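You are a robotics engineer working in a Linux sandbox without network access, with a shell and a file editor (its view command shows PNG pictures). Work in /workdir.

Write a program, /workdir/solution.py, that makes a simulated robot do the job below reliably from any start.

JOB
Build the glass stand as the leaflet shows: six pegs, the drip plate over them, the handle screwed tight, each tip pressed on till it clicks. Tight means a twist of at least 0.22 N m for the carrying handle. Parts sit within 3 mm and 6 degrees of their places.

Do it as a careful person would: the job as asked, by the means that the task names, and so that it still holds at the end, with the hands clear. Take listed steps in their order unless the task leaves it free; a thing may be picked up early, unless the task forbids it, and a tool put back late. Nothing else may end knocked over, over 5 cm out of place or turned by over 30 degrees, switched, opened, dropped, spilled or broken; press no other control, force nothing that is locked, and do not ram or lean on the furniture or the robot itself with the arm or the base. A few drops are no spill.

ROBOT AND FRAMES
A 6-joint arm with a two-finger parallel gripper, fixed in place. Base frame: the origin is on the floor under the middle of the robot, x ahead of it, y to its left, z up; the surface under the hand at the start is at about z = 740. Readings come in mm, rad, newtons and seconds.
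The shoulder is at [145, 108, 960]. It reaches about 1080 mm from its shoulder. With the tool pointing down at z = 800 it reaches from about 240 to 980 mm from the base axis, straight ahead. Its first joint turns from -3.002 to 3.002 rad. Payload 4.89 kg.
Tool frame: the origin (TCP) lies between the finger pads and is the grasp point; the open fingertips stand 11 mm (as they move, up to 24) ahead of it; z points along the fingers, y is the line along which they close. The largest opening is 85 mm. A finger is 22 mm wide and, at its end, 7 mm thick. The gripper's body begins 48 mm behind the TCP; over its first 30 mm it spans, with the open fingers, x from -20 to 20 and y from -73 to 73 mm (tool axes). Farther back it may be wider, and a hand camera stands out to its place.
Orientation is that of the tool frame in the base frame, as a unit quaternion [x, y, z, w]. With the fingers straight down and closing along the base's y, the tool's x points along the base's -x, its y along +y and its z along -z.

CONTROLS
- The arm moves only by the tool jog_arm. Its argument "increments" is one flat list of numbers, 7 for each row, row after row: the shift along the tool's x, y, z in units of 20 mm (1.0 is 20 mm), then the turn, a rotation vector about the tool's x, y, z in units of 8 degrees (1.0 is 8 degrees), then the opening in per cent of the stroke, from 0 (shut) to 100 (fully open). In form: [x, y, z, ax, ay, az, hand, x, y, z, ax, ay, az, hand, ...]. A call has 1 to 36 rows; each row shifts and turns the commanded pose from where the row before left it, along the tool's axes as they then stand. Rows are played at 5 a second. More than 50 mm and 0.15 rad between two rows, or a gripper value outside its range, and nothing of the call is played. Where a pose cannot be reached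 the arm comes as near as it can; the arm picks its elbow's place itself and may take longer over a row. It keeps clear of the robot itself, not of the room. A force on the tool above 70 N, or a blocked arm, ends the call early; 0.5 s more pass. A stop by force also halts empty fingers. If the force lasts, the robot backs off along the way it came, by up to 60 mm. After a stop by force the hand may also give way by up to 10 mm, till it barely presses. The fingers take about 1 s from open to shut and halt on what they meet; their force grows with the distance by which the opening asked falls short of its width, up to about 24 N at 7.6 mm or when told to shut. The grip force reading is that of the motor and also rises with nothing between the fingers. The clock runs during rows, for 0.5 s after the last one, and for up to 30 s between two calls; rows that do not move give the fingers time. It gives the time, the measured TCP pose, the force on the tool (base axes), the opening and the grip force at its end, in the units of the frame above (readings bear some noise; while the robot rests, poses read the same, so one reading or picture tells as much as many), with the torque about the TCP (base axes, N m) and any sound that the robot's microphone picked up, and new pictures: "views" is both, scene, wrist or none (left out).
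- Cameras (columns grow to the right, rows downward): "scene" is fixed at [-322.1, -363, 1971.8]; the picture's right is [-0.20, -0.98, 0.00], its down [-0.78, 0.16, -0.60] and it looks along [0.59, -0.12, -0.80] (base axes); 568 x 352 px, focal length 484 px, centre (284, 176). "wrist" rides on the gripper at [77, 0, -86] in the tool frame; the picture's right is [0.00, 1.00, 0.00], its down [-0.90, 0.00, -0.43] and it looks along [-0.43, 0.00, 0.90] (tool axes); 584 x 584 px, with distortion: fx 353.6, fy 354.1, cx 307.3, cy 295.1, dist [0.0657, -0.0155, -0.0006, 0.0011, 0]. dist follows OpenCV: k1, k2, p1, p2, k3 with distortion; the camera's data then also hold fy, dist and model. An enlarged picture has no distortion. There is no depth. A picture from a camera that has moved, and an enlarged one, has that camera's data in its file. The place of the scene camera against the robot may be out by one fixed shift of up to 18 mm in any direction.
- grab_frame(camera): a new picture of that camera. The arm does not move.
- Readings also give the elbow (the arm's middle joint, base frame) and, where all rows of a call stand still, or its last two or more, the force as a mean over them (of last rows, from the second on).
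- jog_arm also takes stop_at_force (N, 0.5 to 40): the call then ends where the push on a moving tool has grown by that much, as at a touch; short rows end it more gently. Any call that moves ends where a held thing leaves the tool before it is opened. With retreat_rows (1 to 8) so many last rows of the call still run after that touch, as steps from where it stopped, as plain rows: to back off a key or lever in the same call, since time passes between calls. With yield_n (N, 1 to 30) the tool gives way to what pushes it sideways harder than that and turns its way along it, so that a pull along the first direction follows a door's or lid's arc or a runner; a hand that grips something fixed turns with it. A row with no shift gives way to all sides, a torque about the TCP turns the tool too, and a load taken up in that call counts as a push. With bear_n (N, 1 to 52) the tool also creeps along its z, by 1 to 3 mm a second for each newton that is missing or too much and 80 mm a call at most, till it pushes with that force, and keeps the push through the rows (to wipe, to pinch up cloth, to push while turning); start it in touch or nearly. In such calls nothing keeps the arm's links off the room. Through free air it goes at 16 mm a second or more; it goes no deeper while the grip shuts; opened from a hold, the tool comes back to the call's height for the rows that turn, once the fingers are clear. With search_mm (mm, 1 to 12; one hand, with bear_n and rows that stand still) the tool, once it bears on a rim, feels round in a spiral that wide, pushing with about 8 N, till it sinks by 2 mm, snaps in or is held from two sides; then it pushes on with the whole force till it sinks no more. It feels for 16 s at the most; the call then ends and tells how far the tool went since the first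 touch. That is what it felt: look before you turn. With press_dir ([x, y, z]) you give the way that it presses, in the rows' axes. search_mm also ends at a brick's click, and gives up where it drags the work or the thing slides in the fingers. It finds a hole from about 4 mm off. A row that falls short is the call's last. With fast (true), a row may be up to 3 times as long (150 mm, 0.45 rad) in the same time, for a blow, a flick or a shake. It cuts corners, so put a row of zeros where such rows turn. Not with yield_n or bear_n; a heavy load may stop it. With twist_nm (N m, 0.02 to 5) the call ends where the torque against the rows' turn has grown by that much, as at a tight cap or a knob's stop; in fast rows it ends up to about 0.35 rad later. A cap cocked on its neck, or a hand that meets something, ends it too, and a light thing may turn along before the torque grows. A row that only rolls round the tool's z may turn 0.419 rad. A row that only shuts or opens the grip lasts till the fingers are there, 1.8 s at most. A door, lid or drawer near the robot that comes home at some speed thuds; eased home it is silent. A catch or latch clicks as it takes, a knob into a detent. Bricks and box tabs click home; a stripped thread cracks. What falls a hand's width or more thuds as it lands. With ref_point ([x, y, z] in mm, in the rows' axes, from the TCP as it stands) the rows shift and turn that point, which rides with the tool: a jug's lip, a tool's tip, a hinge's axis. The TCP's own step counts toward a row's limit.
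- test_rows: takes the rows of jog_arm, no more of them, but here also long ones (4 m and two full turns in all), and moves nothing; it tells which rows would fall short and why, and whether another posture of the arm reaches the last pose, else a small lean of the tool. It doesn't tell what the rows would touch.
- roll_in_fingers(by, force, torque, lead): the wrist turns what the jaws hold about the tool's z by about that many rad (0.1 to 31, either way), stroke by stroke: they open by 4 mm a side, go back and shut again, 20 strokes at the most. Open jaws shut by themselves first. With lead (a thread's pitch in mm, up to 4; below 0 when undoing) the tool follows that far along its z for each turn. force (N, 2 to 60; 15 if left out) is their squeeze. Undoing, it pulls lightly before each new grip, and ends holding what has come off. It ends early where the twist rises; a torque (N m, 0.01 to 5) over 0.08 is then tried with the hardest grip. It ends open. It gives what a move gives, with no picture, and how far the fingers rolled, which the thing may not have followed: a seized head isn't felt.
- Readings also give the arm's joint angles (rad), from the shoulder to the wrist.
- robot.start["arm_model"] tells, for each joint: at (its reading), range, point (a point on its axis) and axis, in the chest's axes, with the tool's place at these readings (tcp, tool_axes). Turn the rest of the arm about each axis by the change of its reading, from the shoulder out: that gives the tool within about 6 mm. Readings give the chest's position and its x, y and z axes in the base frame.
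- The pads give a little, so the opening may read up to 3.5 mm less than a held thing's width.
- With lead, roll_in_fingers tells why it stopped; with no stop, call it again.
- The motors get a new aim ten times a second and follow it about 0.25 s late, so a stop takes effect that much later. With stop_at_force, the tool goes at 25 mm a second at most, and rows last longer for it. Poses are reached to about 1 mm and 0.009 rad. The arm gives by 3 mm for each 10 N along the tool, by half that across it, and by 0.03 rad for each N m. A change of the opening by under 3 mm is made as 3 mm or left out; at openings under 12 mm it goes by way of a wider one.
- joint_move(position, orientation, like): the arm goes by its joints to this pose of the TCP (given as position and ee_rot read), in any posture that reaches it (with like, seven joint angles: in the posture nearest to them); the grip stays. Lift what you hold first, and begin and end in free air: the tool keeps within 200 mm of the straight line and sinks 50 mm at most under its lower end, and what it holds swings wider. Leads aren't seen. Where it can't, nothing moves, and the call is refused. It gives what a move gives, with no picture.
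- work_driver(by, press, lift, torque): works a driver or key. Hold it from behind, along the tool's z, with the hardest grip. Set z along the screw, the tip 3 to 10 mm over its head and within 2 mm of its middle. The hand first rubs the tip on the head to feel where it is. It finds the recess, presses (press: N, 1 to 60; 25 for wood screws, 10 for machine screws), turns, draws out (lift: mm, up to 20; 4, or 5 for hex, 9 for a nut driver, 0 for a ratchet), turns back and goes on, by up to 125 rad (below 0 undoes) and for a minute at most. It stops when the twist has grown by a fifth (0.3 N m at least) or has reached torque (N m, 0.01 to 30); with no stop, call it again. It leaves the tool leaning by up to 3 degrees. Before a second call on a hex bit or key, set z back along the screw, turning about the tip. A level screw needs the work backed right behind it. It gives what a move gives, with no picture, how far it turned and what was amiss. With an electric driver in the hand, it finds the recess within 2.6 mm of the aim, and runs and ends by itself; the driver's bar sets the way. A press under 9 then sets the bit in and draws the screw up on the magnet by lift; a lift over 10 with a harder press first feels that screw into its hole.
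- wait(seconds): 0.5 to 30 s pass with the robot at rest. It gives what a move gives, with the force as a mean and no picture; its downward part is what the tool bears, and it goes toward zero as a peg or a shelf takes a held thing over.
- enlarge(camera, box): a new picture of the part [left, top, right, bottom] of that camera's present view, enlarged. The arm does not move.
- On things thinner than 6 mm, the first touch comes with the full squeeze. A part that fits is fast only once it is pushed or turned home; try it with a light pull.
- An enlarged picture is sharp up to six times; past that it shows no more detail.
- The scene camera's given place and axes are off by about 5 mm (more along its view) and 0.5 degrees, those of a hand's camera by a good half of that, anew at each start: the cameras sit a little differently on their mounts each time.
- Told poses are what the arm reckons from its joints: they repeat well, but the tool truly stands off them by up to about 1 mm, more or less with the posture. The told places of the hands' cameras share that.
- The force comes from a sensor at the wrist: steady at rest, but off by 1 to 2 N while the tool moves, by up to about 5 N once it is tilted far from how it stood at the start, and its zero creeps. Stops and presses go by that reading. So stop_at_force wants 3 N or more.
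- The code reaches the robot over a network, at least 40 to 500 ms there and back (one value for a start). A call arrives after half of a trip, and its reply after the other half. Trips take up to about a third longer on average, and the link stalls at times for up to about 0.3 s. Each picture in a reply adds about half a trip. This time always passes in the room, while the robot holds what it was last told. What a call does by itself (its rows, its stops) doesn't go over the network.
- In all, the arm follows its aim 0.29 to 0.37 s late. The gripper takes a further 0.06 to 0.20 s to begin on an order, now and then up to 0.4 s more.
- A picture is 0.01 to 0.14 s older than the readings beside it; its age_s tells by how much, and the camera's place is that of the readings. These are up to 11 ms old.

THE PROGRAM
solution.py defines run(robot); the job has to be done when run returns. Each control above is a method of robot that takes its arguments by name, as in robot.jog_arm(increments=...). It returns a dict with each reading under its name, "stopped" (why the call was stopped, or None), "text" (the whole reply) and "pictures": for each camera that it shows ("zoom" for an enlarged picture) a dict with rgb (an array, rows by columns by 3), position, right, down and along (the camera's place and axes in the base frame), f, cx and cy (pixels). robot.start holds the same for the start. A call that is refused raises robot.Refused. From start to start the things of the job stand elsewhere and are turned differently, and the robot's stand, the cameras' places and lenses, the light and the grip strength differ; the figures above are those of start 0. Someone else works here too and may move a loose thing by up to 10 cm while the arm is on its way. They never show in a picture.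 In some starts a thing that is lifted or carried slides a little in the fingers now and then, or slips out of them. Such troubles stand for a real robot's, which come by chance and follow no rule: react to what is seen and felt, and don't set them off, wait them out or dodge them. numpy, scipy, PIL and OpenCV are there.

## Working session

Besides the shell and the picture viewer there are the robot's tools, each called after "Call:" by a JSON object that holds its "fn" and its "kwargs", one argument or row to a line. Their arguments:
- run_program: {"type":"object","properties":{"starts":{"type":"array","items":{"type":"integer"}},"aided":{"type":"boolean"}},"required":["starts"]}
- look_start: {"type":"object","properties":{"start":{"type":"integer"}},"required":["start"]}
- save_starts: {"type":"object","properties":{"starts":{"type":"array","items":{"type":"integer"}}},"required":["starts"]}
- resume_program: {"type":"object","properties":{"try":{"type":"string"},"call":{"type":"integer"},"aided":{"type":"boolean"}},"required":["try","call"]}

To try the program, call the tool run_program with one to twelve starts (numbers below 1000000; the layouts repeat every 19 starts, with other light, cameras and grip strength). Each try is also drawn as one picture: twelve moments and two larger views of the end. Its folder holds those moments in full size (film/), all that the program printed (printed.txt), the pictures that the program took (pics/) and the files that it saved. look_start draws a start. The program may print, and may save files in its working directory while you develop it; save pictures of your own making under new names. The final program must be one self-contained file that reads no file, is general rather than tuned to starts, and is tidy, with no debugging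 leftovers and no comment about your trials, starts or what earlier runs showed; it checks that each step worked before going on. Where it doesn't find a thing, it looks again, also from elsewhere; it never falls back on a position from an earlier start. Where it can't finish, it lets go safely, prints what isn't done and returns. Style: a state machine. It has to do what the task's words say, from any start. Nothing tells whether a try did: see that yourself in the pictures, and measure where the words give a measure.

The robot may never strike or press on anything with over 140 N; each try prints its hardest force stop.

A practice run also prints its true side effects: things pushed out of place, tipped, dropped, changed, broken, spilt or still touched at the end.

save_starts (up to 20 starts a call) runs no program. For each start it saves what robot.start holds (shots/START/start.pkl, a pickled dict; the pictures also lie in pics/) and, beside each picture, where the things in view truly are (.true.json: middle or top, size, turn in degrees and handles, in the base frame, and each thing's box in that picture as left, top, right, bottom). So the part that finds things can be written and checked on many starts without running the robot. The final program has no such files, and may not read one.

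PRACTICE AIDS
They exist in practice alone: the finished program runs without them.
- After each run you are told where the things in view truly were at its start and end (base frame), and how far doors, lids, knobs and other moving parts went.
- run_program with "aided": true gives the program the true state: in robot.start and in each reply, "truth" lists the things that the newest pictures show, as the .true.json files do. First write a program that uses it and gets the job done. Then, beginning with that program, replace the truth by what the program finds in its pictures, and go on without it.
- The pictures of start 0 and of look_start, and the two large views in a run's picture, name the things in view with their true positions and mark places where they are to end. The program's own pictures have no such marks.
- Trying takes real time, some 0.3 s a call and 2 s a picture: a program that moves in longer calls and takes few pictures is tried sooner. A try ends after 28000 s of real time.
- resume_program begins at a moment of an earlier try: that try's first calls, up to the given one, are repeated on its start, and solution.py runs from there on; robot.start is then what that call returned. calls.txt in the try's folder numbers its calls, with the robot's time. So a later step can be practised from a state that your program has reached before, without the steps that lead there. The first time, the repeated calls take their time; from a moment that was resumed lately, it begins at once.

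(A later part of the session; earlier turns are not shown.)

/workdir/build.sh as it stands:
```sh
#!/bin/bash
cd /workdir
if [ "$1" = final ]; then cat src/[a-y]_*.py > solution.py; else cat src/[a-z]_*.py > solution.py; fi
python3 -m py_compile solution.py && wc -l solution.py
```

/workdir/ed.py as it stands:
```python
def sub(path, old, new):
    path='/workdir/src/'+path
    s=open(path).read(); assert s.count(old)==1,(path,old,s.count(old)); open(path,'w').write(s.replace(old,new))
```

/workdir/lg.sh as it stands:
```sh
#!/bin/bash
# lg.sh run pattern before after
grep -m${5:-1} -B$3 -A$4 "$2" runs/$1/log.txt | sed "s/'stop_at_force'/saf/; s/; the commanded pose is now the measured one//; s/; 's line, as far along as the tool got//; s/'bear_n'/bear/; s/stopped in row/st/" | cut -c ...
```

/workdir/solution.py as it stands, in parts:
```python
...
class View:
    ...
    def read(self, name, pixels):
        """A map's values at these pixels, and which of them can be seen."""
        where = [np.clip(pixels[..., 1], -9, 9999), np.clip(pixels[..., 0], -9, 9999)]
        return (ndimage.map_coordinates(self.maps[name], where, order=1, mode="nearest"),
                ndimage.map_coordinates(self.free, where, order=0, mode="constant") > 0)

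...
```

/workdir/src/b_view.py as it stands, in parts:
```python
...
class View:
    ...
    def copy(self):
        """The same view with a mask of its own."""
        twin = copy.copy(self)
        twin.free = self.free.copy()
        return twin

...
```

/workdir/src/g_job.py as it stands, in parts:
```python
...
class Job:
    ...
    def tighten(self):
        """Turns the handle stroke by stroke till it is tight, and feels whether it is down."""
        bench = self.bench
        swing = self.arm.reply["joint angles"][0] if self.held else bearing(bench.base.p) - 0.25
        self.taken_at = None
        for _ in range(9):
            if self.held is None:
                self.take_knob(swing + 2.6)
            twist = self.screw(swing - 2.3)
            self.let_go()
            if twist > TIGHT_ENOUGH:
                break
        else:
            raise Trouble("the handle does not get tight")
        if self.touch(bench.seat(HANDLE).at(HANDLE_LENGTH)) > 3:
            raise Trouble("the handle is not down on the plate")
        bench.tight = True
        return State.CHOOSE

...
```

View /tmp/a.png

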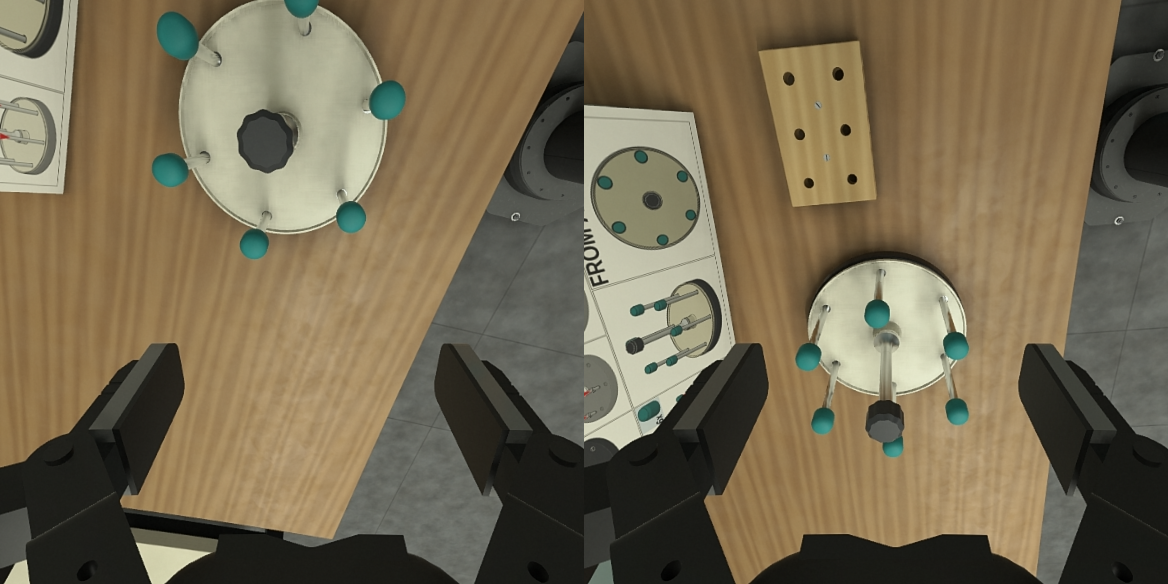

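```bash
cd /workdir && ./build.sh; cp -r src old/src_2330; cat src/e_survey.py
```

```text
1776 solution.py


# ---------------------------------------------------------------- the table from above

class Grid:
    """A square of the table seen from straight above, put together from several views."""

    def __init__(self, centre, half, cell):
        steps = np.arange(-half, half + 1, cell, dtype=float)
        self.cell = cell
        self.x, self.y = np.meshgrid(centre[0] + steps, centre[1] + steps)

    def cut(self, views, name, z):
        """What each view shows of a map in the level plane at z: the values, and where they are seen."""
        points = np.dstack([self.x, self.y, np.full(self.x.shape, float(z))])
        values, seen = (np.array(part) for part in zip(*(view.sample(name, points) for view in views)))
        return values * seen, seen

    def distance(self, point):
        return np.hypot(self.x - point[0], self.y - point[1])

    def places(self, mask):
        return np.column_stack([self.x[mask], self.y[mask]])

    def disc(self, outer, inner=-1):
        steps = np.arange(-int(outer / self.cell), int(outer / self.cell) + 1) * self.cell
        radius = np.hypot(*np.meshgrid(steps, steps))
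        return ((radius <= outer) & (radius > inner)).astype(np.uint8)

    def mean(self, cut, outer, inner=-1, least=0.6):
        """A cut's mean over a disc or a ring round each cell; nan where too little of that is seen."""
        kernel = self.disc(outer, inner) / self.disc(outer, inner).sum()
        total, count = (cv2.filter2D(layer.sum(0, dtype=np.float32), -1, kernel, borderType=cv2.BORDER_CONSTANT)
                        for layer in cut)
        return np.where(count > least, total / np.maximum(count, least), np.nan)

    def peaks(self, score, least, spacing, most):
        """The best cells of a score that lie apart, as (x, y)."""
        score, found = np.nan_to_num(score, nan=-9.0), []
        while len(found) < most and score.max() > least:
            best = np.unravel_index(score.argmax(), score.shape)
            found.append(np.array([self.x[best], self.y[best]]))
            score[self.distance(found[-1]) < spacing] = -9
        return found


def wheel_spots(views, grid, table, kind):
    """Places where the base or the drip plate may lie on bare wood."""
    face = table + kind.patch[0, 2]
    inside = grid.mean(grid.cut(views, kind.look, face), kind.radius - 3)
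    around = grid.mean(grid.cut(views, "foreign", face), kind.radius + 25, kind.radius + 3, least=0.4)
    return grid.peaks(inside - around, 0.3, kind.radius, 3)


def find_wheel(views, grid, table, kind):
    """The pose of the base or of the drip plate, with its x towards a hole, or None.

    Its height is left free in the fit, as that takes up an error in the camera's place.
    """
    holes = np.vstack([ring(3, kind.patch[0, 2], hole, 6) for hole in HOLES])
    for spot in wheel_spots(views, grid, table, kind):
        rim, _ = fit_part(views, kind.shape[:1], Pose.upright(at_height(spot, table)), (8, 8, 4, 0, 0, 0),
                          spans=(12, 8, 5))
        guess = min((Pose.upright(rim.p, yaw) for yaw in np.linspace(0, SIXTH, 30, endpoint=False)),
                    key=lambda pose: share(views, "light", pose.apply(holes), otherwise=9))
        pose, quality = fit_part(views, kind.shape, guess, (4, 4, 4, 0, 0, 0.05))
        if quality > kind.least_fit:
            return Pose(at_height(pose.p, table), pose.R)
    return None


def find_wood(views, grid, table):
    """The cells where bare wood is seen, and how far each cell lies inside the table's edge."""
    foreign, seen = grid.cut(views, "foreign", table)
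    wood = cv2.morphologyEx((seen & (foreign < 0.3)).any(0).astype(np.uint8), cv2.MORPH_OPEN, grid.disc(8))
    labels, count = ndimage.label(wood)
    if not count:
        raise Trouble("the table is not in view")
    wood = labels == 1 + np.argmax(np.bincount(labels.ravel())[1:])
    top = cv2.fillConvexPoly(np.zeros(wood.shape, np.uint8), cv2.convexHull(np.argwhere(wood)[:, ::-1].copy()), 1)
    return wood, ndimage.distance_transform_edt(np.pad(top, 1))[1:-1, 1:-1] * grid.cell


def find_leaflet(views, grid, table, unknown, base):
    """The leaflet's corners (front foot, ridge and back foot, for either side) among the unknown cells, or None."""
    white = grid.mean(grid.cut(views, "white", table), 6) > 0.3
    labels, count = ndimage.label(cv2.morphologyEx(unknown.astype(np.uint8), cv2.MORPH_OPEN, grid.disc(25)))
    sizes = ndimage.sum(white, labels, 1 + np.arange(count)) * grid.cell ** 2
    if not count or sizes.max() < 4000:
        return None
    cells = grid.places(labels == 1 + sizes.argmax())

    def front(angle):
        depth = cells @ heading(angle)[:2]
        return cells[depth < depth.min() + 12]

    angle = max(bearing(cells.mean(0) - base[:2]) + np.linspace(-0.9, 0.9, 120), key=lambda a: len(front(a)))
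    back, side = heading(angle), heading(angle + math.pi / 2)
    depth, across = (front(angle) @ back[:2]).min(), front(angle) @ side[:2]
    half = max(np.ptp(across) + 24, LEAFLET_WIDTH) / 2
    middle = (across.min() + across.max()) / 2
    profile = [(0, 0), (LEAFLET_DEPTH - 8, LEAFLET_HEIGHT), (LEAFLET_DEPTH, 0)]
    return np.array([[back * (depth + behind) + side * end + UP * (table + height) for behind, height in profile]
                     for end in (middle - half, middle + half)])


def leaflet_balls(corners):
    sides = [np.vstack([np.linspace(foot, ridge, 20), np.linspace(ridge, heel, 10), np.linspace(heel, foot, 8)])
             for foot, ridge, heel in corners]
    middles = np.linspace(*sides, 24).reshape(-1, 3)
    return np.column_stack([middles, np.full(len(middles), 5.0)])


def holder_balls(places, table):
    """The block that the pegs are delivered in, from the places where they stood."""
    middle, size, angle = cv2.minAreaRect(np.array([place[:2] for place in places], np.float32))
    xs, ys = (np.linspace(-1, 1, 2 + int(side / 12 + 3)) * (side / 2 + 18) for side in size)
    balls = np.array([(x, y, BASE_HEIGHT / 2, BASE_HEIGHT / 2) for x in xs for y in ys])
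    return moved(balls, Pose.upright(at_height(middle, table), math.radians(angle)))


def fit_resting(views, kind, guess, spans=USUAL):
    """Fits a part that stands or lies at the guess's height. It takes several views to tell a rod's slope."""
    if guess.lean < 0.5:
        doubt = (4, 4, 0, 0, 0, 0.05 * (kind is PLATE))
    elif kind is TIP:
        doubt = (0, 5, 5, 0.3, 0, 0)
    else:
        doubt = (3, 5, 8, 0.1, 0.06, 0) if len(views) > 1 else (0, 5, 8, 0.1, 0, 0)
    return fit_part(views, kind.shape, guess, doubt, kind.length / 2, spans)


def fit_tip(views, place, table):
    """Fits a tip at about this place: standing or, if that is better in the views together and alone, on its side."""
    def alone(guess):
        return sum(fit_resting([view], TIP, guess, NARROW)[1] for view in views)

    pose, quality = fit_resting(views, TIP, Pose.upright(at_height(place, table)), NARROW)
    if not 0.3 < quality < 0.9:
        return pose, quality
    guesses = [Pose.along(at_height(pose.p, table + TIP_RADIUS) - axis * TIP_HEIGHT / 2, axis)
               for axis in ring(1, 0, count=10)]
    lying = max((fit_resting(views, TIP, guess, NARROW) for guess in guesses), key=lambda fit: fit[1])
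    return lying if lying[1] > quality + 0.1 and alone(lying[0]) > alone(pose) else (pose, quality)


def best_fits(kind, fits):
    """The things that these fits show, the surest first, each of them once."""
    found = []
    for pose, quality in sorted(fits, key=lambda fit: -fit[1]):
        thing = Thing(kind, pose)
        if quality > kind.least_fit and all(apart(thing.middle, other.middle) > 18 for other in found):
            found.append(thing)
    return found


def blob(views, grid, look, z, radius, gap):
    """How well each cell shows a small disc of this look at height z."""
    return grid.mean(grid.cut(views, look, z), radius) - grid.mean(grid.cut(views, look, z), gap + 8, gap)


def find_pegs(views, grid, table, allowed):
    """The pegs that stand in their holder."""
    foot = table + PEG_FOOT
    collars = np.clip(blob(views, grid, "grey", foot + PEG_COLLAR, 8, 14), 0, 1)
    tops = ndimage.maximum_filter(np.nan_to_num(blob(views, grid, "grey", foot + PEG_LENGTH, 3, 7)), 3)
    spots = grid.peaks(np.sqrt(collars * np.clip(tops, 0, 1)) * allowed, 0.3, 20, 10)
    return best_fits(PEG, [fit_resting(views, PEG, Pose.upright(at_height(spot, foot)), NARROW) for spot in spots])


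def shaft_score(views, pose):
    """How much a lying handle's shaft stands out from what is on either side of it, next to the knob."""
    def strip(*offsets):
        return share(views, "grey", pose.apply([(0, y, z) for y in offsets for z in range(60, 118, 5)]), otherwise=0)

    return strip(-4, 0, 4) - max(strip(-14), strip(14))


def find_handles(views, grid, table, allowed):
    """Looks for the black knob, on top of a standing handle or on the table with the shaft going off from it."""
    def knobs(z):
        return [at_height(spot, z) for spot in grid.peaks(blob(views, grid, "black", z, 12, 25) * allowed, 0.3, 30, 4)]

    def borne_out(pose):
        witnesses = sum(HANDLE.likeness([view], pose) > 0.35 for view in views)
        has_shaft = pose.lean < 0.5 or shaft_score(views, pose) > 0.33
        return witnesses > 1 and has_shaft and HANDLE.likeness(views, pose) > 0.6

    guesses = [Pose.upright(at_height(knob, table)) for knob in knobs(table + KNOB_MIDDLE)]
    guesses += [max((Pose.along(knob - axis * KNOB_MIDDLE, axis) for axis in ring(1, 0, count=120)),
                    key=lambda pose: shaft_score(views, pose)) for knob in knobs(table + KNOB_RADIUS)]
    fits = [fit_resting(views, HANDLE, guess, spans) for guess in guesses for spans in (NARROW, USUAL, WIDE)]
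    return best_fits(HANDLE, [(pose, quality) for pose, quality in fits if borne_out(pose)])


def find_tips(views, grid, table, allowed):
    spots = grid.peaks(grid.mean(grid.cut(views, "teal", table + TIP_HEIGHT / 2), 8) * allowed, 0.35, 22, 9)
    return best_fits(TIP, [fit_tip(views, spot, table) for spot in spots])
```

Call:
{"fn": "run_program", "kwargs": {
  "starts": [216,217,218,219,220,221,222,223,224,225,226,227]
}}

```text
start 216: the program ran to its end; ended at 714 s after 376 calls; force stops 0; side effects: none; picture: runs/032_start216/film.png
truly, at the start (base frame, mm): chrome peg middle [398.0, -589.0, 813.0], turned -135.0 degrees; chrome peg middle [363.0, -624.0, 813.0], turned -135.0 degrees; chrome peg middle [327.0, -660.0, 813.0], turned -135.0 degrees; chrome peg middle [433.0, -624.0, 813.0], turned -135.0 degrees; chrome peg middle [398.0, -660.0, 813.0], turned -135.0 degrees; chrome peg middle [363.0, -695.0, 813.0], turned -135.0 degrees; drip plate middle [760.0, -218.0, 752.0], turned -48.0 degrees; carrying handle middle [410.0, -246.0, 752.0], turned 50.0 degrees; peg tip middle [253.0, -410.0, 750.0], turned -162.0 degrees; peg tip middle [139.0, -576.0, 750.0], turned 31.0 degrees; peg tip middle [171.0, -716.0, 750.0], turned 53.0 degrees; peg tip middle [370.0, -378.0, 750.0], turned 179.0 degrees; peg tip middle [315.0, -404.0, 750.0], turned 54.0 degrees; peg tip middle [461.0, -575.0, 750.0], turned -7.0 degrees
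truly, at the end (base frame, mm): chrome peg middle [592.0, -366.0, 813.0], turned -134.0 degrees; chrome peg middle [616.0, -453.0, 813.0], turned -135.0 degrees; chrome peg middle [553.0, -517.0, 813.0], turned -135.0 degrees; chrome peg middle [505.0, -343.0, 813.0], turned -135.0 degrees; chrome peg middle [442.0, -407.0, 813.0], turned -134.0 degrees; chrome peg middle [466.0, -494.0, 813.0], turned -135.0 degrees; drip plate middle [530.0, -430.0, 778.0], turned -75.0 degrees; carrying handle middle [529.0, -430.0, 865.0], turned 180.0 degrees; peg tip middle [466.0, -494.0, 878.0], turned 20.0 degrees; peg tip middle [505.0, -343.0, 878.0], turned -45.0 degrees; peg tip middle [442.0, -407.0, 878.0], turned 68.0 degrees; peg tip middle [553.0, -517.0, 878.0], turned 87.0 degrees; peg tip middle [592.0, -366.0, 878.0], turned 173.0 degrees; peg tip middle [616.0, -453.0, 878.0], turned -67.0 degrees
The glass stand is built.

start 217: the program ran to its end; ended at 744 s after 380 calls; force stops 0; side effects: none; picture: runs/032_start217/film.png
truly, at the start (base frame, mm): chrome peg middle [328.0, -518.0, 813.0], turned -135.0 degrees; chrome peg middle [292.0, -554.0, 813.0], turned -135.0 degrees; chrome peg middle [257.0, -589.0, 813.0], turned -135.0 degrees; chrome peg middle [363.0, -554.0, 813.0], turned -135.0 degrees; chrome peg middle [328.0, -589.0, 813.0], turned -135.0 degrees; chrome peg middle [292.0, -624.0, 813.0], turned -135.0 degrees; drip plate middle [610.0, -76.0, 752.0], turned -155.0 degrees; carrying handle middle [371.0, -207.0, 758.0], turned -1.0 degrees; peg tip middle [70.0, -588.0, 750.0], turned 72.0 degrees; peg tip middle [340.0, -683.0, 750.0], turned -137.0 degrees; peg tip middle [300.0, -288.0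, 750.0], turned 171.0 degrees; peg tip middle [333.0, -446.0, 750.0], turned -72.0 degrees; peg tip middle [264.0, -336.0, 750.0], turned 29.0 degrees; peg tip middle [293.0, -402.0, 750.0], turned 53.0 degrees; glass stand base middle [458.0, -359.0, 771.0], turned -135.0 degrees; leaflet middle [657.0, -585.0, 873.0], turned -136.0 degrees
truly, at the end (base frame, mm): chrome peg middle [522.0, -295.0, 813.0], turned -135.0 degrees; chrome peg middle [545.0, -383.0, 813.0], turned -135.0 degrees; chrome peg middle [481.0, -446.0, 813.0], turned -135.0 degrees; chrome peg middle [435.0, -272.0, 813.0], turned -135.0 degrees; chrome peg middle [371.0, -336.0, 813.0], turned -135.0 degrees; chrome peg middle [394.0, -423.0, 813.0], turned -135.0 degrees; drip plate middle [457.0, -359.0, 778.0], turned -135.0 degrees; carrying handle middle [458.0, -359.0, 865.0], turned 93.0 degrees; peg tip middle [371.0, -336.0, 878.0], turned 179.0 degrees; peg tip middle [435.0, -272.0, 878.0], turned 58.0 degrees; peg tip middle [522.0, -295.0, 878.0], turned -68.0 degrees; peg tip middle [545.0, -382.0, 878.0], turned -147.0 degrees; peg tip middle [394.0, -423.0, 878.0], turned -152.0 degrees; peg tip middle [481.0, -446.0, 878.0], turned -7.0 degrees
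The glass stand is built.

start 218: the program ran to its end; ended at 722 s after 381 calls; force stops 0; side effects: none; picture: runs/032_start218/film.png
truly, at the start (base frame, mm): chrome peg middle [433.0, -554.0, 813.0], turned -135.0 degrees; chrome peg middle [398.0, -589.0, 813.0], turned -135.0 degrees; chrome peg middle [363.0, -624.0, 813.0], turned -135.0 degrees; chrome peg middle [469.0, -589.0, 813.0], turned -135.0 degrees; chrome peg middle [433.0, -624.0, 813.0], turned -135.0 degrees; chrome peg middle [398.0, -660.0, 813.0], turned -135.0 degrees; drip plate middle [664.0, -128.0, 752.0], turned -120.0 degrees; carrying handle middle [366.0, -280.0, 758.0], turned -152.0 degrees; peg tip middle [243.0, -456.0, 750.0], turned 104.0 degrees; peg tip middle [382.0, -718.0, 750.0], turned 138.0 degrees; peg tip middle [438.0, -795.0, 750.0], turned -4.0 degrees; peg tip middle [413.0, -339.0, 750.0], turned -148.0 degrees; peg tip middle [382.0, -410.0, 750.0], turned -50.0 degrees; peg tip middle [331.0, -535.0, 750.0], turned -163.0 degrees; glass stand base middle [564.0, -395.0, 771.0], turned -135.0 degrees
truly, at the end (base frame, mm): chrome peg middle [628.0, -331.0, 813.0], turned -135.0 degrees; chrome peg middle [651.0, -418.0, 813.0], turned -135.0 degrees; chrome peg middle [587.0, -481.0, 813.0], turned -135.0 degrees; chrome peg middle [541.0, -307.0, 813.0], turned -135.0 degrees; chrome peg middle [477.0, -371.0, 813.0], turned -135.0 degrees; chrome peg middle [500.0, -458.0, 813.0], turned -135.0 degrees; drip plate middle [564.0, -395.0, 778.0], turned -135.0 degrees; carrying handle middle [564.0, -394.0, 865.0], turned -156.0 degrees; peg tip middle [500.0, -458.0, 878.0], turned -76.0 degrees; peg tip middle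 [541.0, -308.0, 878.0], turned 47.0 degrees; peg tip middle [477.0, -371.0, 878.0], turned 11.0 degrees; peg tip middle [651.0, -418.0, 878.0], turned 168.0 degrees; peg tip middle [587.0, -481.0, 878.0], turned -107.0 degrees; peg tip middle [628.0, -331.0, 878.0], turned -43.0 degrees
The glass stand is built.

start 219: the program ran to its end; ended at 795 s after 384 calls; force stops 0; side effects: none; picture: runs/032_start219/film.png
truly, at the start (base frame, mm): chrome peg middle [433.0, -624.0, 813.0], turned -135.0 degrees; chrome peg middle [398.0, -660.0, 813.0], turned -135.0 degrees; chrome peg middle [363.0, -695.0, 813.0], turned -135.0 degrees; chrome peg middle [469.0, -660.0, 813.0], turned -135.0 degrees; chrome peg middle [433.0, -695.0, 813.0], turned -135.0 degrees; chrome peg middle [398.0, -730.0, 813.0], turned -135.0 degrees; drip plate middle [796.0, -284.0, 752.0], turned -46.0 degrees; carrying handle middle [604.0, -185.0, 758.0], turned -87.0 degrees; peg tip middle [528.0, -727.0, 750.0], turned -21.0 degrees; peg tip middle [384.0, -572.0, 750.0], turned 56.0 degrees; peg tip middle [361.0, -482.0, 750.0], turned -166.0 degrees; peg tip middle [271.0, -631.0, 750.0], turned 78.0 degrees; peg tip middle [425.0, -377.0, 750.0], turned 15.0 degrees; peg tip middle [171.0, -592.0, 750.0], turned -155.0 degrees
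truly, at the end (base frame, mm): chrome peg middle [628.0, -402.0, 813.0], turned -135.0 degrees; chrome peg middle [651.0, -489.0, 813.0], turned -135.0 degrees; chrome peg middle [587.0, -552.0, 813.0], turned -135.0 degrees; chrome peg middle [541.0, -378.0, 813.0], turned -135.0 degrees; chrome peg middle [477.0, -442.0, 813.0], turned -135.0 degrees; chrome peg middle [500.0, -529.0, 813.0], turned -135.0 degrees; drip plate middle [564.0, -465.0, 778.0], turned -75.0 degrees; carrying handle middle [564.0, -465.0, 865.0], turned -148.0 degrees; peg tip middle [500.0, -529.0, 878.0], turned 158.0 degrees; peg tip middle [628.0, -402.0, 878.0], turned 175.0 degrees; peg tip middle [587.0, -552.0, 879.0], turned 134.0 degrees; peg tip middle [541.0, -378.0, 878.0], turned 3.0 degrees; peg tip middle [651.0, -489.0, 878.0], turned 1.0 degrees; peg tip middle [477.0, -442.0, 878.0], turned -140.0 degrees
The glass stand is built.

start 220: the program ran to its end; ended at 747 s after 378 calls; force stops 0; side effects: none; picture: runs/032_start220/film.png
truly, at the start (base frame, mm): chrome peg middle [469.0, -518.0, 813.0], turned -135.0 degrees; chrome peg middle [434.0, -553.0, 813.0], turned -135.0 degrees; chrome peg middle [398.0, -589.0, 813.0], turned -135.0 degrees; chrome peg middle [504.0, -553.0, 813.0], turned -135.0 degrees; chrome peg middle [469.0, -589.0, 813.0], turned -135.0 degrees; chrome peg middle [434.0, -624.0, 813.0], turned -135.0 degrees; drip plate middle [862.0, -132.0, 752.0], turned 64.0 degrees; carrying handle middle [537.0, -212.0, 758.0], turned -5.0 degrees; peg tip middle [413.0, -333.0, 750.0], turned 124.0 degrees; peg tip middle [550.0, -530.0, 750.0], turned -89.0 degrees; peg tip middle [592.0, -638.0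, 750.0], turned -51.0 degrees; peg tip middle [410.0, -251.0, 750.0], turned 53.0 degrees; peg tip middle [689.0, -484.0, 750.0], turned 32.0 degrees; peg tip middle [530.0, -714.0, 750.0], turned -57.0 degrees; glass stand base middle [600.0, -359.0, 771.0], turned -135.0 degrees
truly, at the end (base frame, mm): chrome peg middle [663.0, -296.0, 813.0], turned -134.0 degrees; chrome peg middle [687.0, -382.0, 813.0], turned -135.0 degrees; chrome peg middle [623.0, -446.0, 813.0], turned -135.0 degrees; chrome peg middle [576.0, -272.0, 813.0], turned -129.0 degrees; chrome peg middle [512.0, -336.0, 813.0], turned -135.0 degrees; chrome peg middle [536.0, -422.0, 813.0], turned -135.0 degrees; drip plate middle [599.0, -359.0, 778.0], turned 45.0 degrees; carrying handle middle [600.0, -359.0, 865.0], turned 109.0 degrees; peg tip middle [623.0, -446.0, 878.0], turned 166.0 degrees; peg tip middle [576.0, -272.0, 878.0], turned -127.0 degrees; peg tip middle [536.0, -422.0, 878.0], turned -117.0 degrees; peg tip middle [686.0, -382.0, 878.0], turned -88.0 degrees; peg tip middle [512.0, -336.0, 878.0], turned -41.0 degrees
The glass stand is built.

start 221: the program ran to its end; ended at 847 s after 385 calls; force stops 0; side effects: none; picture: runs/032_start221/film.png
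truly, at the start (base frame, mm): chrome peg middle [363.0, -554.0, 813.0], turned -135.0 degrees; chrome peg middle [328.0, -589.0, 813.0], turned -135.0 degrees; chrome peg middle [292.0, -624.0, 813.0], turned -135.0 degrees; chrome peg middle [398.0, -589.0, 813.0], turned -135.0 degrees; chrome peg middle [363.0, -624.0, 813.0], turned -135.0 degrees; chrome peg middle [328.0, -660.0, 813.0], turned -135.0 degrees; drip plate middle [653.0, -159.0, 752.0], turned -147.0 degrees; carrying handle middle [278.0, -466.0, 758.0], turned 80.0 degrees; peg tip middle [443.0, -710.0, 750.0], turned -45.0 degrees; peg tip middle [371.0, -247.0, 750.0], turned -177.0 degrees; peg tip middle [211.0, -549.0, 750.0], turned 38.0 degrees; peg tip middle [151.0, -515.0, 750.0], turned -85.0 degrees; peg tip middle [168.0, -401.0, 750.0], turned 146.0 degrees; peg tip middle [324.0, -325.0, 750.0], turned 84.0 degrees; glass stand base middle [494.0, -394.0, 771.0], turned -135.0 degrees
truly, at the end (base frame, mm): chrome peg middle [557.0, -331.0, 813.0], turned -135.0 degrees; chrome peg middle [580.0, -418.0, 813.0], turned -135.0 degrees; chrome peg middle [517.0, -481.0, 813.0], turned -135.0 degrees; chrome peg middle [470.0, -307.0, 813.0], turned -135.0 degrees; chrome peg middle [406.0, -371.0, 813.0], turned -135.0 degrees; chrome peg middle [430.0, -458.0, 813.0], turned -134.0 degrees; drip plate middle [493.0, -394.0, 778.0], turned -135.0 degrees; carrying handle middle [494.0, -394.0, 865.0], turned -163.0 degrees; peg tip middle [557.0, -331.0, 878.0], turned 61.0 degrees; peg tip middle [517.0, -481.0, 878.0], turned 123.0 degrees; peg tip middle [430.0, -458.0, 878.0], turned -142.0 degrees; peg tip middle [407.0, -371.0, 878.0], turned -75.0 degrees;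 peg tip middle [470.0, -308.0, 878.0], turned 73.0 degrees; peg tip middle [580.0, -418.0, 878.0], turned 54.0 degrees
The glass stand is built.

start 222: the program ran to its end; ended at 760 s after 373 calls; force stops 0; side effects: none; picture: runs/032_start222/film.png
truly, at the start (base frame, mm): chrome peg middle [363.0, -554.0, 813.0], turned -135.0 degrees; chrome peg middle [327.0, -589.0, 813.0], turned -135.0 degrees; chrome peg middle [292.0, -624.0, 813.0], turned -135.0 degrees; chrome peg middle [398.0, -589.0, 813.0], turned -135.0 degrees; chrome peg middle [363.0, -624.0, 813.0], turned -135.0 degrees; chrome peg middle [327.0, -660.0, 813.0], turned -135.0 degrees; drip plate middle [716.0, -102.0, 752.0], turned -179.0 degrees; carrying handle middle [563.0, -239.0, 815.0], turned -143.0 degrees; peg tip middle [450.0, -181.0, 750.0], turned -21.0 degrees; peg tip middle [217.0, -670.0, 750.0], turned -156.0 degrees; peg tip middle [325.0, -262.0, 750.0], turned 48.0 degrees; peg tip middle [155.0, -527.0, 750.0], turned 61.0 degrees; peg tip middle [291.0, -417.0, 750.0], turned 125.0 degrees; peg tip middle [161.0, -594.0, 750.0], turned -128.0 degrees; glass stand base middle [494.0, -395.0, 771.0], turned -135.0 degrees
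truly, at the end (base frame, mm): chrome peg middle [557.0, -331.0, 813.0], turned -135.0 degrees; chrome peg middle [580.0, -418.0, 813.0], turned -135.0 degrees; chrome peg middle [516.0, -482.0, 813.0], turned -136.0 degrees; chrome peg middle [470.0, -308.0, 813.0], turned -135.0 degrees; chrome peg middle [406.0, -372.0, 813.0], turned -135.0 degrees; chrome peg middle [429.0, -458.0, 813.0], turned -135.0 degrees; drip plate middle [493.0, -395.0, 778.0], turned 165.0 degrees; carrying handle middle [493.0, -395.0, 865.0], turned -145.0 degrees; peg tip middle [557.0, -331.0, 878.0], turned 99.0 degrees; peg tip middle [406.0, -372.0, 878.0], turned -141.0 degrees; peg tip middle [516.0, -482.0, 878.0], turned -11.0 degrees; peg tip middle [429.0, -458.0, 878.0], turned -118.0 degrees; peg tip middle [580.0, -418.0, 878.0], turned 94.0 degrees; peg tip middle [470.0, -308.0, 878.0], turned 159.0 degrees
The glass stand is built.

start 223: the program ran to its end; ended at 735 s after 385 calls; force stops 0; side effects: none; picture: runs/032_start223/film.png
truly, at the start (base frame, mm): chrome peg middle [433.0, -554.0, 813.0], turned -135.0 degrees; chrome peg middle [398.0, -589.0, 813.0], turned -135.0 degrees; chrome peg middle [363.0, -624.0, 813.0], turned -135.0 degrees; chrome peg middle [469.0, -589.0, 813.0], turned -135.0 degrees; chrome peg middle [433.0, -624.0, 813.0], turned -135.0 degrees; chrome peg middle [398.0, -660.0, 813.0], turned -135.0 degrees; drip plate middle [783.0, -129.0, 752.0], turned -50.0 degrees; carrying handle middle [696.0, -282.0, 758.0], turned 107.0 degrees; peg tip middle [233.0, -513.0, 750.0], turned 150.0 degrees; peg tip middle [316.0, -471.0, 750.0], turned 40.0 degrees; peg tip middle [303.0, -365.0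, 750.0], turned -167.0 degrees; peg tip middle [548.0, -595.0, 750.0], turned 168.0 degrees; peg tip middle [394.0, -276.0, 750.0], turned 105.0 degrees; peg tip middle [282.0, -418.0, 750.0], turned -72.0 degrees; glass stand base middle [564.0, -395.0, 771.0], turned -135.0 degrees
truly, at the end (base frame, mm): chrome peg middle [628.0, -331.0, 813.0], turned -135.0 degrees; chrome peg middle [651.0, -418.0, 813.0], turned -135.0 degrees; chrome peg middle [587.0, -482.0, 813.0], turned -135.0 degrees; chrome peg middle [541.0, -308.0, 813.0], turned -135.0 degrees; chrome peg middle [477.0, -372.0, 813.0], turned -135.0 degrees; chrome peg middle [501.0, -459.0, 813.0], turned -135.0 degrees; drip plate middle [563.0, -395.0, 778.0], turned -75.0 degrees; carrying handle middle [564.0, -395.0, 865.0], turned -153.0 degrees; peg tip middle [477.0, -372.0, 878.0], turned 164.0 degrees; peg tip middle [628.0, -331.0, 878.0], turned 159.0 degrees; peg tip middle [501.0, -459.0, 878.0], turned 14.0 degrees; peg tip middle [651.0, -418.0, 878.0], turned 139.0 degrees; peg tip middle [587.0, -482.0, 878.0], turned 44.0 degrees; peg tip middle [541.0, -308.0, 878.0], turned -147.0 degrees
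The glass stand is built.

start 224: the program ran to its end; ended at 779 s after 382 calls; force stops 0; side effects: none; picture: runs/032_start224/film.png
truly, at the start (base frame, mm): chrome peg middle [434.0, -624.0, 813.0], turned -135.0 degrees; chrome peg middle [398.0, -660.0, 813.0], turned -135.0 degrees; chrome peg middle [363.0, -695.0, 813.0], turned -135.0 degrees; chrome peg middle [469.0, -660.0, 813.0], turned -135.0 degrees; chrome peg middle [434.0, -695.0, 813.0], turned -135.0 degrees; chrome peg middle [398.0, -730.0, 813.0], turned -135.0 degrees; drip plate middle [775.0, -157.0, 752.0], turned 126.0 degrees; carrying handle middle [515.0, -266.0, 758.0], turned 87.0 degrees; peg tip middle [218.0, -656.0, 750.0], turned -126.0 degrees; peg tip middle [346.0, -417.0, 750.0], turned -156.0 degrees; peg tip middle [262.0, -554.0, 750.0], turned -144.0 degrees; peg tip middle [607.0, -640.0, 750.0], turned -14.0 degrees; peg tip middle [501.0, -728.0, 750.0], turned -173.0 degrees; peg tip middle [279.0, -674.0, 750.0], turned 45.0 degrees
truly, at the end (base frame, mm): chrome peg middle [628.0, -402.0, 813.0], turned -135.0 degrees; chrome peg middle [651.0, -488.0, 813.0], turned -135.0 degrees; chrome peg middle [587.0, -552.0, 813.0], turned -135.0 degrees; chrome peg middle [541.0, -378.0, 813.0], turned -135.0 degrees; chrome peg middle [477.0, -442.0, 813.0], turned -135.0 degrees; chrome peg middle [501.0, -529.0, 813.0], turned -135.0 degrees; drip plate middle [564.0, -465.0, 778.0], turned 105.0 degrees; carrying handle middle [564.0, -465.0, 865.0], turned -171.0 degrees; peg tip middle [477.0, -442.0, 878.0], turned -113.0 degrees; peg tip middle [587.0, -552.0, 878.0], turned 144.0 degrees; peg tip middle [501.0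, -529.0, 878.0], turned 35.0 degrees; peg tip middle [628.0, -402.0, 878.0], turned -54.0 degrees; peg tip middle [541.0, -378.0, 878.0], turned -30.0 degrees
The glass stand is built.

start 225: the program ran to its end; ended at 722 s after 379 calls; force stops 0; side effects: none; picture: runs/032_start225/film.png
truly, at the start (base frame, mm): chrome peg middle [434.0, -553.0, 813.0], turned -135.0 degrees; chrome peg middle [398.0, -589.0, 813.0], turned -135.0 degrees; chrome peg middle [363.0, -624.0, 813.0], turned -135.0 degrees; chrome peg middle [469.0, -589.0, 813.0], turned -135.0 degrees; chrome peg middle [434.0, -624.0, 813.0], turned -135.0 degrees; chrome peg middle [398.0, -660.0, 813.0], turned -135.0 degrees; drip plate middle [745.0, -101.0, 752.0], turned 148.0 degrees; carrying handle middle [459.0, -207.0, 758.0], turned 86.0 degrees; peg tip middle [420.0, -725.0, 750.0], turned -106.0 degrees; peg tip middle [228.0, -447.0, 750.0], turned -14.0 degrees; peg tip middle [689.0, -511.0, 750.0], turned -92.0 degrees; peg tip middle [368.0, -397.0, 750.0], turned -64.0 degrees; peg tip middle [428.0, -492.0, 750.0], turned -33.0 degrees; peg tip middle [492.0, -702.0, 750.0], turned -170.0 degrees; glass stand base middle [564.0, -394.0, 771.0], turned -135.0 degrees
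truly, at the end (base frame, mm): chrome peg middle [628.0, -331.0, 813.0], turned -135.0 degrees; chrome peg middle [651.0, -418.0, 813.0], turned -135.0 degrees; chrome peg middle [587.0, -481.0, 813.0], turned -135.0 degrees; chrome peg middle [541.0, -308.0, 813.0], turned -135.0 degrees; chrome peg middle [477.0, -371.0, 813.0], turned -135.0 degrees; chrome peg middle [500.0, -458.0, 813.0], turned -135.0 degrees; drip plate middle [563.0, -394.0, 778.0], turned 165.0 degrees; carrying handle middle [564.0, -394.0, 865.0], turned -159.0 degrees; peg tip middle [477.0, -371.0, 878.0], turned -76.0 degrees; peg tip middle [541.0, -308.0, 878.0], turned -89.0 degrees; peg tip middle [587.0, -481.0, 878.0], turned 178.0 degrees; peg tip middle [628.0, -331.0, 878.0], turned 57.0 degrees; peg tip middle [651.0, -418.0, 878.0], turned -124.0 degrees; peg tip middle [500.0, -458.0, 878.0], turned 11.0 degrees
The glass stand is built.

start 226: the program ran to its end; ended at 890 s after 407 calls; force stops 0; side effects: none; picture: runs/032_start226/film.png
truly, at the start (base frame, mm): chrome peg middle [469.0, -589.0, 813.0], turned -135.0 degrees; chrome peg middle [434.0, -624.0, 813.0], turned -135.0 degrees; chrome peg middle [398.0, -660.0, 813.0], turned -135.0 degrees; chrome peg middle [504.0, -624.0, 813.0], turned -135.0 degrees; chrome peg middle [469.0, -660.0, 813.0], turned -135.0 degrees; chrome peg middle [434.0, -695.0, 813.0], turned -135.0 degrees; drip plate middle [870.0, -203.0, 752.0], turned -128.0 degrees; carrying handle middle [392.0, -332.0, 758.0], turned 23.0 degrees; peg tip middle [218.0, -643.0, 750.0], turned -92.0 degrees; peg tip middle [448.0, -493.0, 750.0], turned 57.0 degrees; peg tip middle [590.0, -651.0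, 750.0], turned 38.0 degrees; peg tip middle [621.0, -245.0, 750.0], turned 0.0 degrees; peg tip middle [323.0, -556.0, 750.0], turned 69.0 degrees; peg tip middle [250.0, -480.0, 750.0], turned -25.0 degrees
truly, at the end (base frame, mm): chrome peg middle [663.0, -366.0, 813.0], turned -135.0 degrees; chrome peg middle [686.0, -453.0, 813.0], turned -135.0 degrees; chrome peg middle [623.0, -517.0, 813.0], turned -135.0 degrees; chrome peg middle [576.0, -343.0, 813.0], turned -135.0 degrees; chrome peg middle [512.0, -406.0, 813.0], turned -135.0 degrees; chrome peg middle [536.0, -493.0, 813.0], turned -135.0 degrees; drip plate middle [599.0, -429.0, 778.0], turned -135.0 degrees; carrying handle middle [600.0, -430.0, 865.0], turned 71.0 degrees; peg tip middle [513.0, -406.0, 878.0], turned -79.0 degrees; peg tip middle [686.0, -453.0, 878.0], turned 15.0 degrees; peg tip middle [663.0, -366.0, 878.0], turned 157.0 degrees; peg tip middle [623.0, -517.0, 878.0], turned -57.0 degrees; peg tip middle [536.0, -493.0, 878.0], turned -112.0 degrees; peg tip middle [576.0, -343.0, 878.0], turned -100.0 degrees
fetch: the fingers closed to 0.0 mm on the tip
The glass stand is built.

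start 227: the program ran to its end; ended at 771 s after 378 calls; force stops 0; side effects: none; picture: runs/032_start227/film.png
truly, at the start (base frame, mm): chrome peg middle [328.0, -589.0, 813.0], turned -135.0 degrees; chrome peg middle [292.0, -624.0, 813.0], turned -135.0 degrees; chrome peg middle [257.0, -660.0, 813.0], turned -135.0 degrees; chrome peg middle [363.0, -624.0, 813.0], turned -135.0 degrees; chrome peg middle [328.0, -660.0, 813.0], turned -135.0 degrees; chrome peg middle [292.0, -695.0, 813.0], turned -135.0 degrees; drip plate middle [722.0, -214.0, 752.0], turned 57.0 degrees; carrying handle middle [550.0, -152.0, 758.0], turned 48.0 degrees; peg tip middle [423.0, -252.0, 750.0], turned 146.0 degrees; peg tip middle [401.0, -777.0, 750.0], turned -78.0 degrees; peg tip middle [431.0, -734.0, 750.0], turned -12.0 degrees; peg tip middle [165.0, -741.0, 750.0], turned -100.0 degrees; peg tip middle [69.0, -522.0, 750.0], turned -30.0 degrees; peg tip middle [151.0, -659.0, 750.0], turned 14.0 degrees
truly, at the end (base frame, mm): chrome peg middle [522.0, -366.0, 813.0], turned -135.0 degrees; chrome peg middle [546.0, -453.0, 813.0], turned -135.0 degrees; chrome peg middle [482.0, -516.0, 813.0], turned -135.0 degrees; chrome peg middle [435.0, -343.0, 813.0], turned -135.0 degrees; chrome peg middle [372.0, -406.0, 813.0], turned -136.0 degrees; chrome peg middle [395.0, -493.0, 813.0], turned -135.0 degrees; drip plate middle [459.0, -430.0, 778.0], turned 45.0 degrees; carrying handle middle [458.0, -430.0, 865.0], turned 177.0 degrees; peg tip middle [546.0, -453.0, 878.0], turned 116.0 degrees; peg tip middle [522.0, -366.0, 878.0], turned 41.0 degrees; peg tip middle [482.0, -516.0, 878.0], turned -102.0 degrees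; peg tip middle [372.0, -406.0, 878.0], turned -71.0 degrees; peg tip middle [435.0, -343.0, 878.0], turned -119.0 degrees; peg tip middle [395.0, -493.0, 878.0], turned -166.0 degrees
The glass stand is built.
```

```bash
cd /workdir && for d in runs/032_*; do echo $d snaps $(grep -c "heard: snap" $d/log.txt) $(grep "fitted" $d/log.txt | tail -1 | cut -c1-130); done; cat > ends.py <<'EOF'
import sys,glob,os,cv2,numpy as np
ims=[]
for d in sys.argv[1:]:
    fs=sorted(glob.glob(f'/workdir/runs/{d}/pics/*wrist.png'),key=lambda f:int(os.path.basename(f).split('_')[0]))
    im=cv2.imread(fs[-2])[170:520,120:470].copy(); cv2.putText(im,d,(5,18),0,0.6,(255,255,255),2); ims.append(im)
while len(ims)%min(4,len(ims)): ims.append(ims[0]*0)
n=min(4,len(ims)); cv2.imwrite('/tmp/a.png',np.vstack([np.hstack(ims[i:i+n]) for i in range(0,len(ims),n)]))
EOF
python3 ends.py 032_start220 032_start224 032_start219 032_start226; W=200 ./lg.sh 032_start226 TROUBLE 10 2
```

```text
runs/032_start216 snaps 6 fitted {'peg': [0, 1, 2, 3, 4, 5], 'drip plate': [0], 'handle': [0], 'tip': [0, 1, 2, 3, 4, 5]} loose [] missing [] base [ 529.4
runs/032_start217 snaps 6 fitted {'peg': [0, 1, 2, 3, 4, 5], 'drip plate': [0], 'handle': [0], 'tip': [0, 1, 2, 3, 4, 5]} loose [] missing [] base [ 457.3
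runs/032_start218 snaps 6 fitted {'peg': [0, 1, 2, 3, 4, 5], 'drip plate': [0], 'handle': [0], 'tip': [0, 1, 2, 3, 4, 5]} loose [] missing [] base [ 564.3
runs/032_start219 snaps 6 fitted {'peg': [0, 1, 2, 3, 4, 5], 'drip plate': [0], 'handle': [0], 'tip': [0, 1, 2, 3, 4, 5]} loose [] missing [] base [ 564.8
runs/032_start220 snaps 6 fitted {'peg': [0, 1, 2, 3, 4, 5], 'drip plate': [0], 'handle': [0], 'tip': [0, 1, 2, 3, 4, 5]} loose [] missing [] base [ 600.3
runs/032_start221 snaps 6 fitted {'peg': [0, 1, 2, 3, 4, 5], 'drip plate': [0], 'handle': [0], 'tip': [0, 1, 2, 3, 4, 5]} loose [] missing [] base [ 494.0
runs/032_start222 snaps 6 fitted {'peg': [0, 1, 2, 3, 4, 5], 'drip plate': [0], 'handle': [0], 'tip': [0, 1, 2, 3, 4, 5]} loose [] missing [] base [ 493.4
runs/032_start223 snaps 6 fitted {'peg': [0, 1, 2, 3, 4, 5], 'drip plate': [0], 'handle': [0], 'tip': [0, 1, 2, 3, 4, 5]} loose [] missing [] base [ 565.1
runs/032_start224 snaps 6 fitted {'peg': [0, 1, 2, 3, 4, 5], 'drip plate': [0], 'handle': [0], 'tip': [0, 1, 2, 3, 4, 5]} loose [] missing [] base [ 564.5
runs/032_start225 snaps 6 fitted {'peg': [0, 1, 2, 3, 4, 5], 'drip plate': [0], 'handle': [0], 'tip': [0, 1, 2, 3, 4, 5]} loose [] missing [] base [ 564.0
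runs/032_start226 snaps 6 fitted {'peg': [0, 1, 2, 3, 4, 5], 'drip plate': [0], 'handle': [0], 'tip': [0, 1, 2, 3, 4, 5]} loose [] missing [] base [ 600.6
runs/032_start227 snaps 6 fitted {'peg': [0, 1, 2, 3, 4, 5], 'drip plate': [0], 'handle': [0], 'tip': [0, 1, 2, 3, 4, 5]} loose [] missing [] base [ 458.7
  fitted {'peg': [0, 1, 2, 3, 4, 5], 'drip plate': [0], 'handle': [0], 'tip': []} loose [('tip', 592, -650, 749, 0), ('tip', 219, -643, 749, 0), ('tip', 324, -556, 749, 0), ('tip', 251, -480, 749, 0),
== fetch #263 [589.9] tip[ 449. -492.  749.]
  #265 [593.9] 2r g100  p[242.6, -664.6, 1098.7] F[0.3, 0.7, -0.4] Tz0.0 w85.2 j6 -1.845 
  #266 [598.2] 17r g52  p[449.0, -491.4, 816.5] F[-0.1, 1.0, -0.3] Tz0.0 w44.1 j6 -1.382 
  #267 pic
  fit tip q1.00 d[-1.   -1.34  0.  ] tool[ 1.66 -1.61 77.63] ax[-1.98 -0.26] 
  #268 [600.3] 2r g52  p[448.4, -492.9, 807.6] F[0.1, 0.8, 0.4] Tz-0.01 w44.1 j6 -1.384 
  #269 [601.6] 2r g52  p[447.6, -493.5, 807.8] F[0.0, 1.0, -0.6] Tz-0.02 w44.1 j6 -1.386 
  #270 [604.4] 9r g52 {saf: 5} p[447.6, -493.4, 766.0] F[0.1, 1.0, 0.1] Tz-0.01 w44.1 j6 -1.386 
  #271 [606.5] 2r g0  p[447.6, -493.4, 766.1] F[-0.4, 0.9, -0.2] Tz-0.02 w0.0 j6 -1.377 
!! TROUBLE fetch the fingers closed to 0.0 mm on the tip
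== recover #271 [606.5] 
  #272 [608.2] 2r g21  p[447.6, -493.4, 766.1] F[-0.2, 0.9, 0.2] Tz-0.02 w18.0 j6 -1.377 
```

View /tmp/a.png

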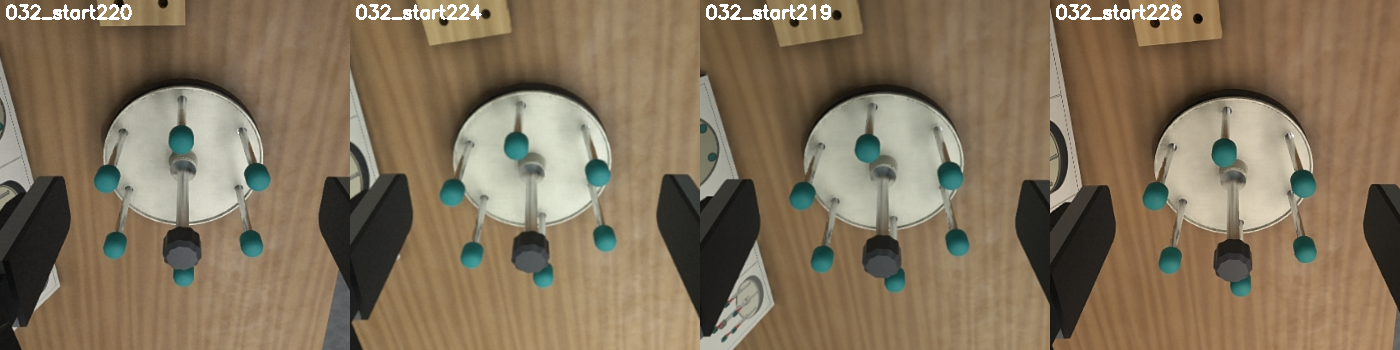

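```bash
cd /workdir; ./build.sh final && python3 - <<'EOF'
import ast,re,collections
src=open('solution.py').read(); tree=ast.parse(src)
names=collections.Counter(re.findall(r'[A-Za-z_]\w*',src))
defs=[]
for n in ast.walk(tree):
    if isinstance(n,(ast.FunctionDef,ast.ClassDef)): defs.append(n.name)
    if isinstance(n,ast.Name) and isinstance(n.ctx,ast.Store): defs.append(n.id)
    if isinstance(n,ast.Attribute) and isinstance(n.ctx,ast.Store): defs.append(n.attr)
    if isinstance(n,ast.alias): defs.append(n.asname or n.name)
    if isinstance(n,ast.arg): defs.append(n.arg)
print('once:',sorted({d for d in defs if names[d]<2}))
# unused locals / args
for f in ast.walk(tree):
    if isinstance(f,ast.FunctionDef):
        st={n.id for n in ast.walk(f) if isinstance(n,ast.Name) and isinstance(n.ctx,ast.Store)}|{a.arg for a in f.args.args}
        ld={n.id for n in ast.walk(f) if isinstance(n,ast.Name) and isinstance(n.ctx,ast.Load)}
        u=st-ld-{'_','self'}
        if u: print(f.name,u)
la={n.attr for n in ast.walk(tree) if isinstance(n,ast.Attribute) and isinstance(n.ctx,ast.Load)}
print('attrs never read',{n.attr for n in ast.walk(tree) if isinstance(n,ast.Attribute) and isinstance(n.ctx,ast.Store)}-la)
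print('maps',{k:src.count(k) for k in ('"light"','"pale','"green','"foreign"','"teal"','"dark"','"black"','"white"','"grey"')})
print(max(map(len,src.split('\n'))), 'open(' in src, 'truth' in src, 'pickle' in src)
EOF
grep -n "#" solution.py | head -30; head -c 600 runs/032_start227/calls.txt; ls runs/032_start227
```

```text
1692 solution.py
once: ['__matmul__']
attrs never read set()
maps {'"light"': 7, '"pale': 8, '"green': 2, '"foreign"': 3, '"teal"': 3, '"dark"': 3, '"black"': 2, '"white"': 3, '"grey"': 5}
120 False False False
23:# The kit.
42:# ---------------------------------------------------------------- geometry
140:# ---------------------------------------------------------------- pictures
425:# ---------------------------------------------------------------- the hand and the arm
649:# ---------------------------------------------------------------- the table from above
847:# ---------------------------------------------------------------- what is where
998:# ---------------------------------------------------------------- how parts are taken
1076:# ---------------------------------------------------------------- how to get round it
1196:# ---------------------------------------------------------------- the job
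1284:    # Moves that the states share.
1520:    # The states.
1 0.1 s test_rows
2 1.6 s jog_arm
3 1.8 s test_rows
4 3.8 s jog_arm
5 3.9 s grab_frame
6 4.2 s test_rows
7 9.1 s jog_arm
8 9.2 s grab_frame
9 9.6 s test_rows
10 15.4 s jog_arm
11 15.6 s grab_frame
12 15.9 s test_rows
13 18.7 s jog_arm
14 18.9 s grab_frame
15 19.2 s test_rows
16 27.2 s jog_arm
17 30.3 s jog_arm
18 30.4 s grab_frame
19 30.7 s test_rows
20 33.6 s jog_arm
21 33.7 s grab_frame
22 34.0 s test_rows
23 40.4 s jog_arm
24 40.6 s grab_frame
25 40.9 s test_rows
26 42.1 s jog_arm
27 44.4 s jog_arm
28 45.6 s jog_arm
29 48.4 s jog_arm
30 48.7 s test_rows
31 50.2 s jog_arm
32 56.2 s jog_arm
3calls.txt
film
film.png
log.txt
pics
printed.txt
rec.pkl
solution.py
```

```bash
cd /workdir && cat > /tmp/p5.py <<'EOF'
from ed import sub
sub('g_job.py', '''        bench.tight = True
''', '''        print(f"The handle is screwed down with {twist:.2f} N m.")
        bench.tight = True
''')
EOF
python3 /tmp/p5.py && ./build.sh final && python3 -c "import ast;ast.parse(open('solution.py').read())" && cp -r src old/src_final1 && cp solution.py old/solution_final1.py && tail -5 solution.py
```

```text
1693 solution.py
        return State.END


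def run(robot):
    Job(robot).run()
```

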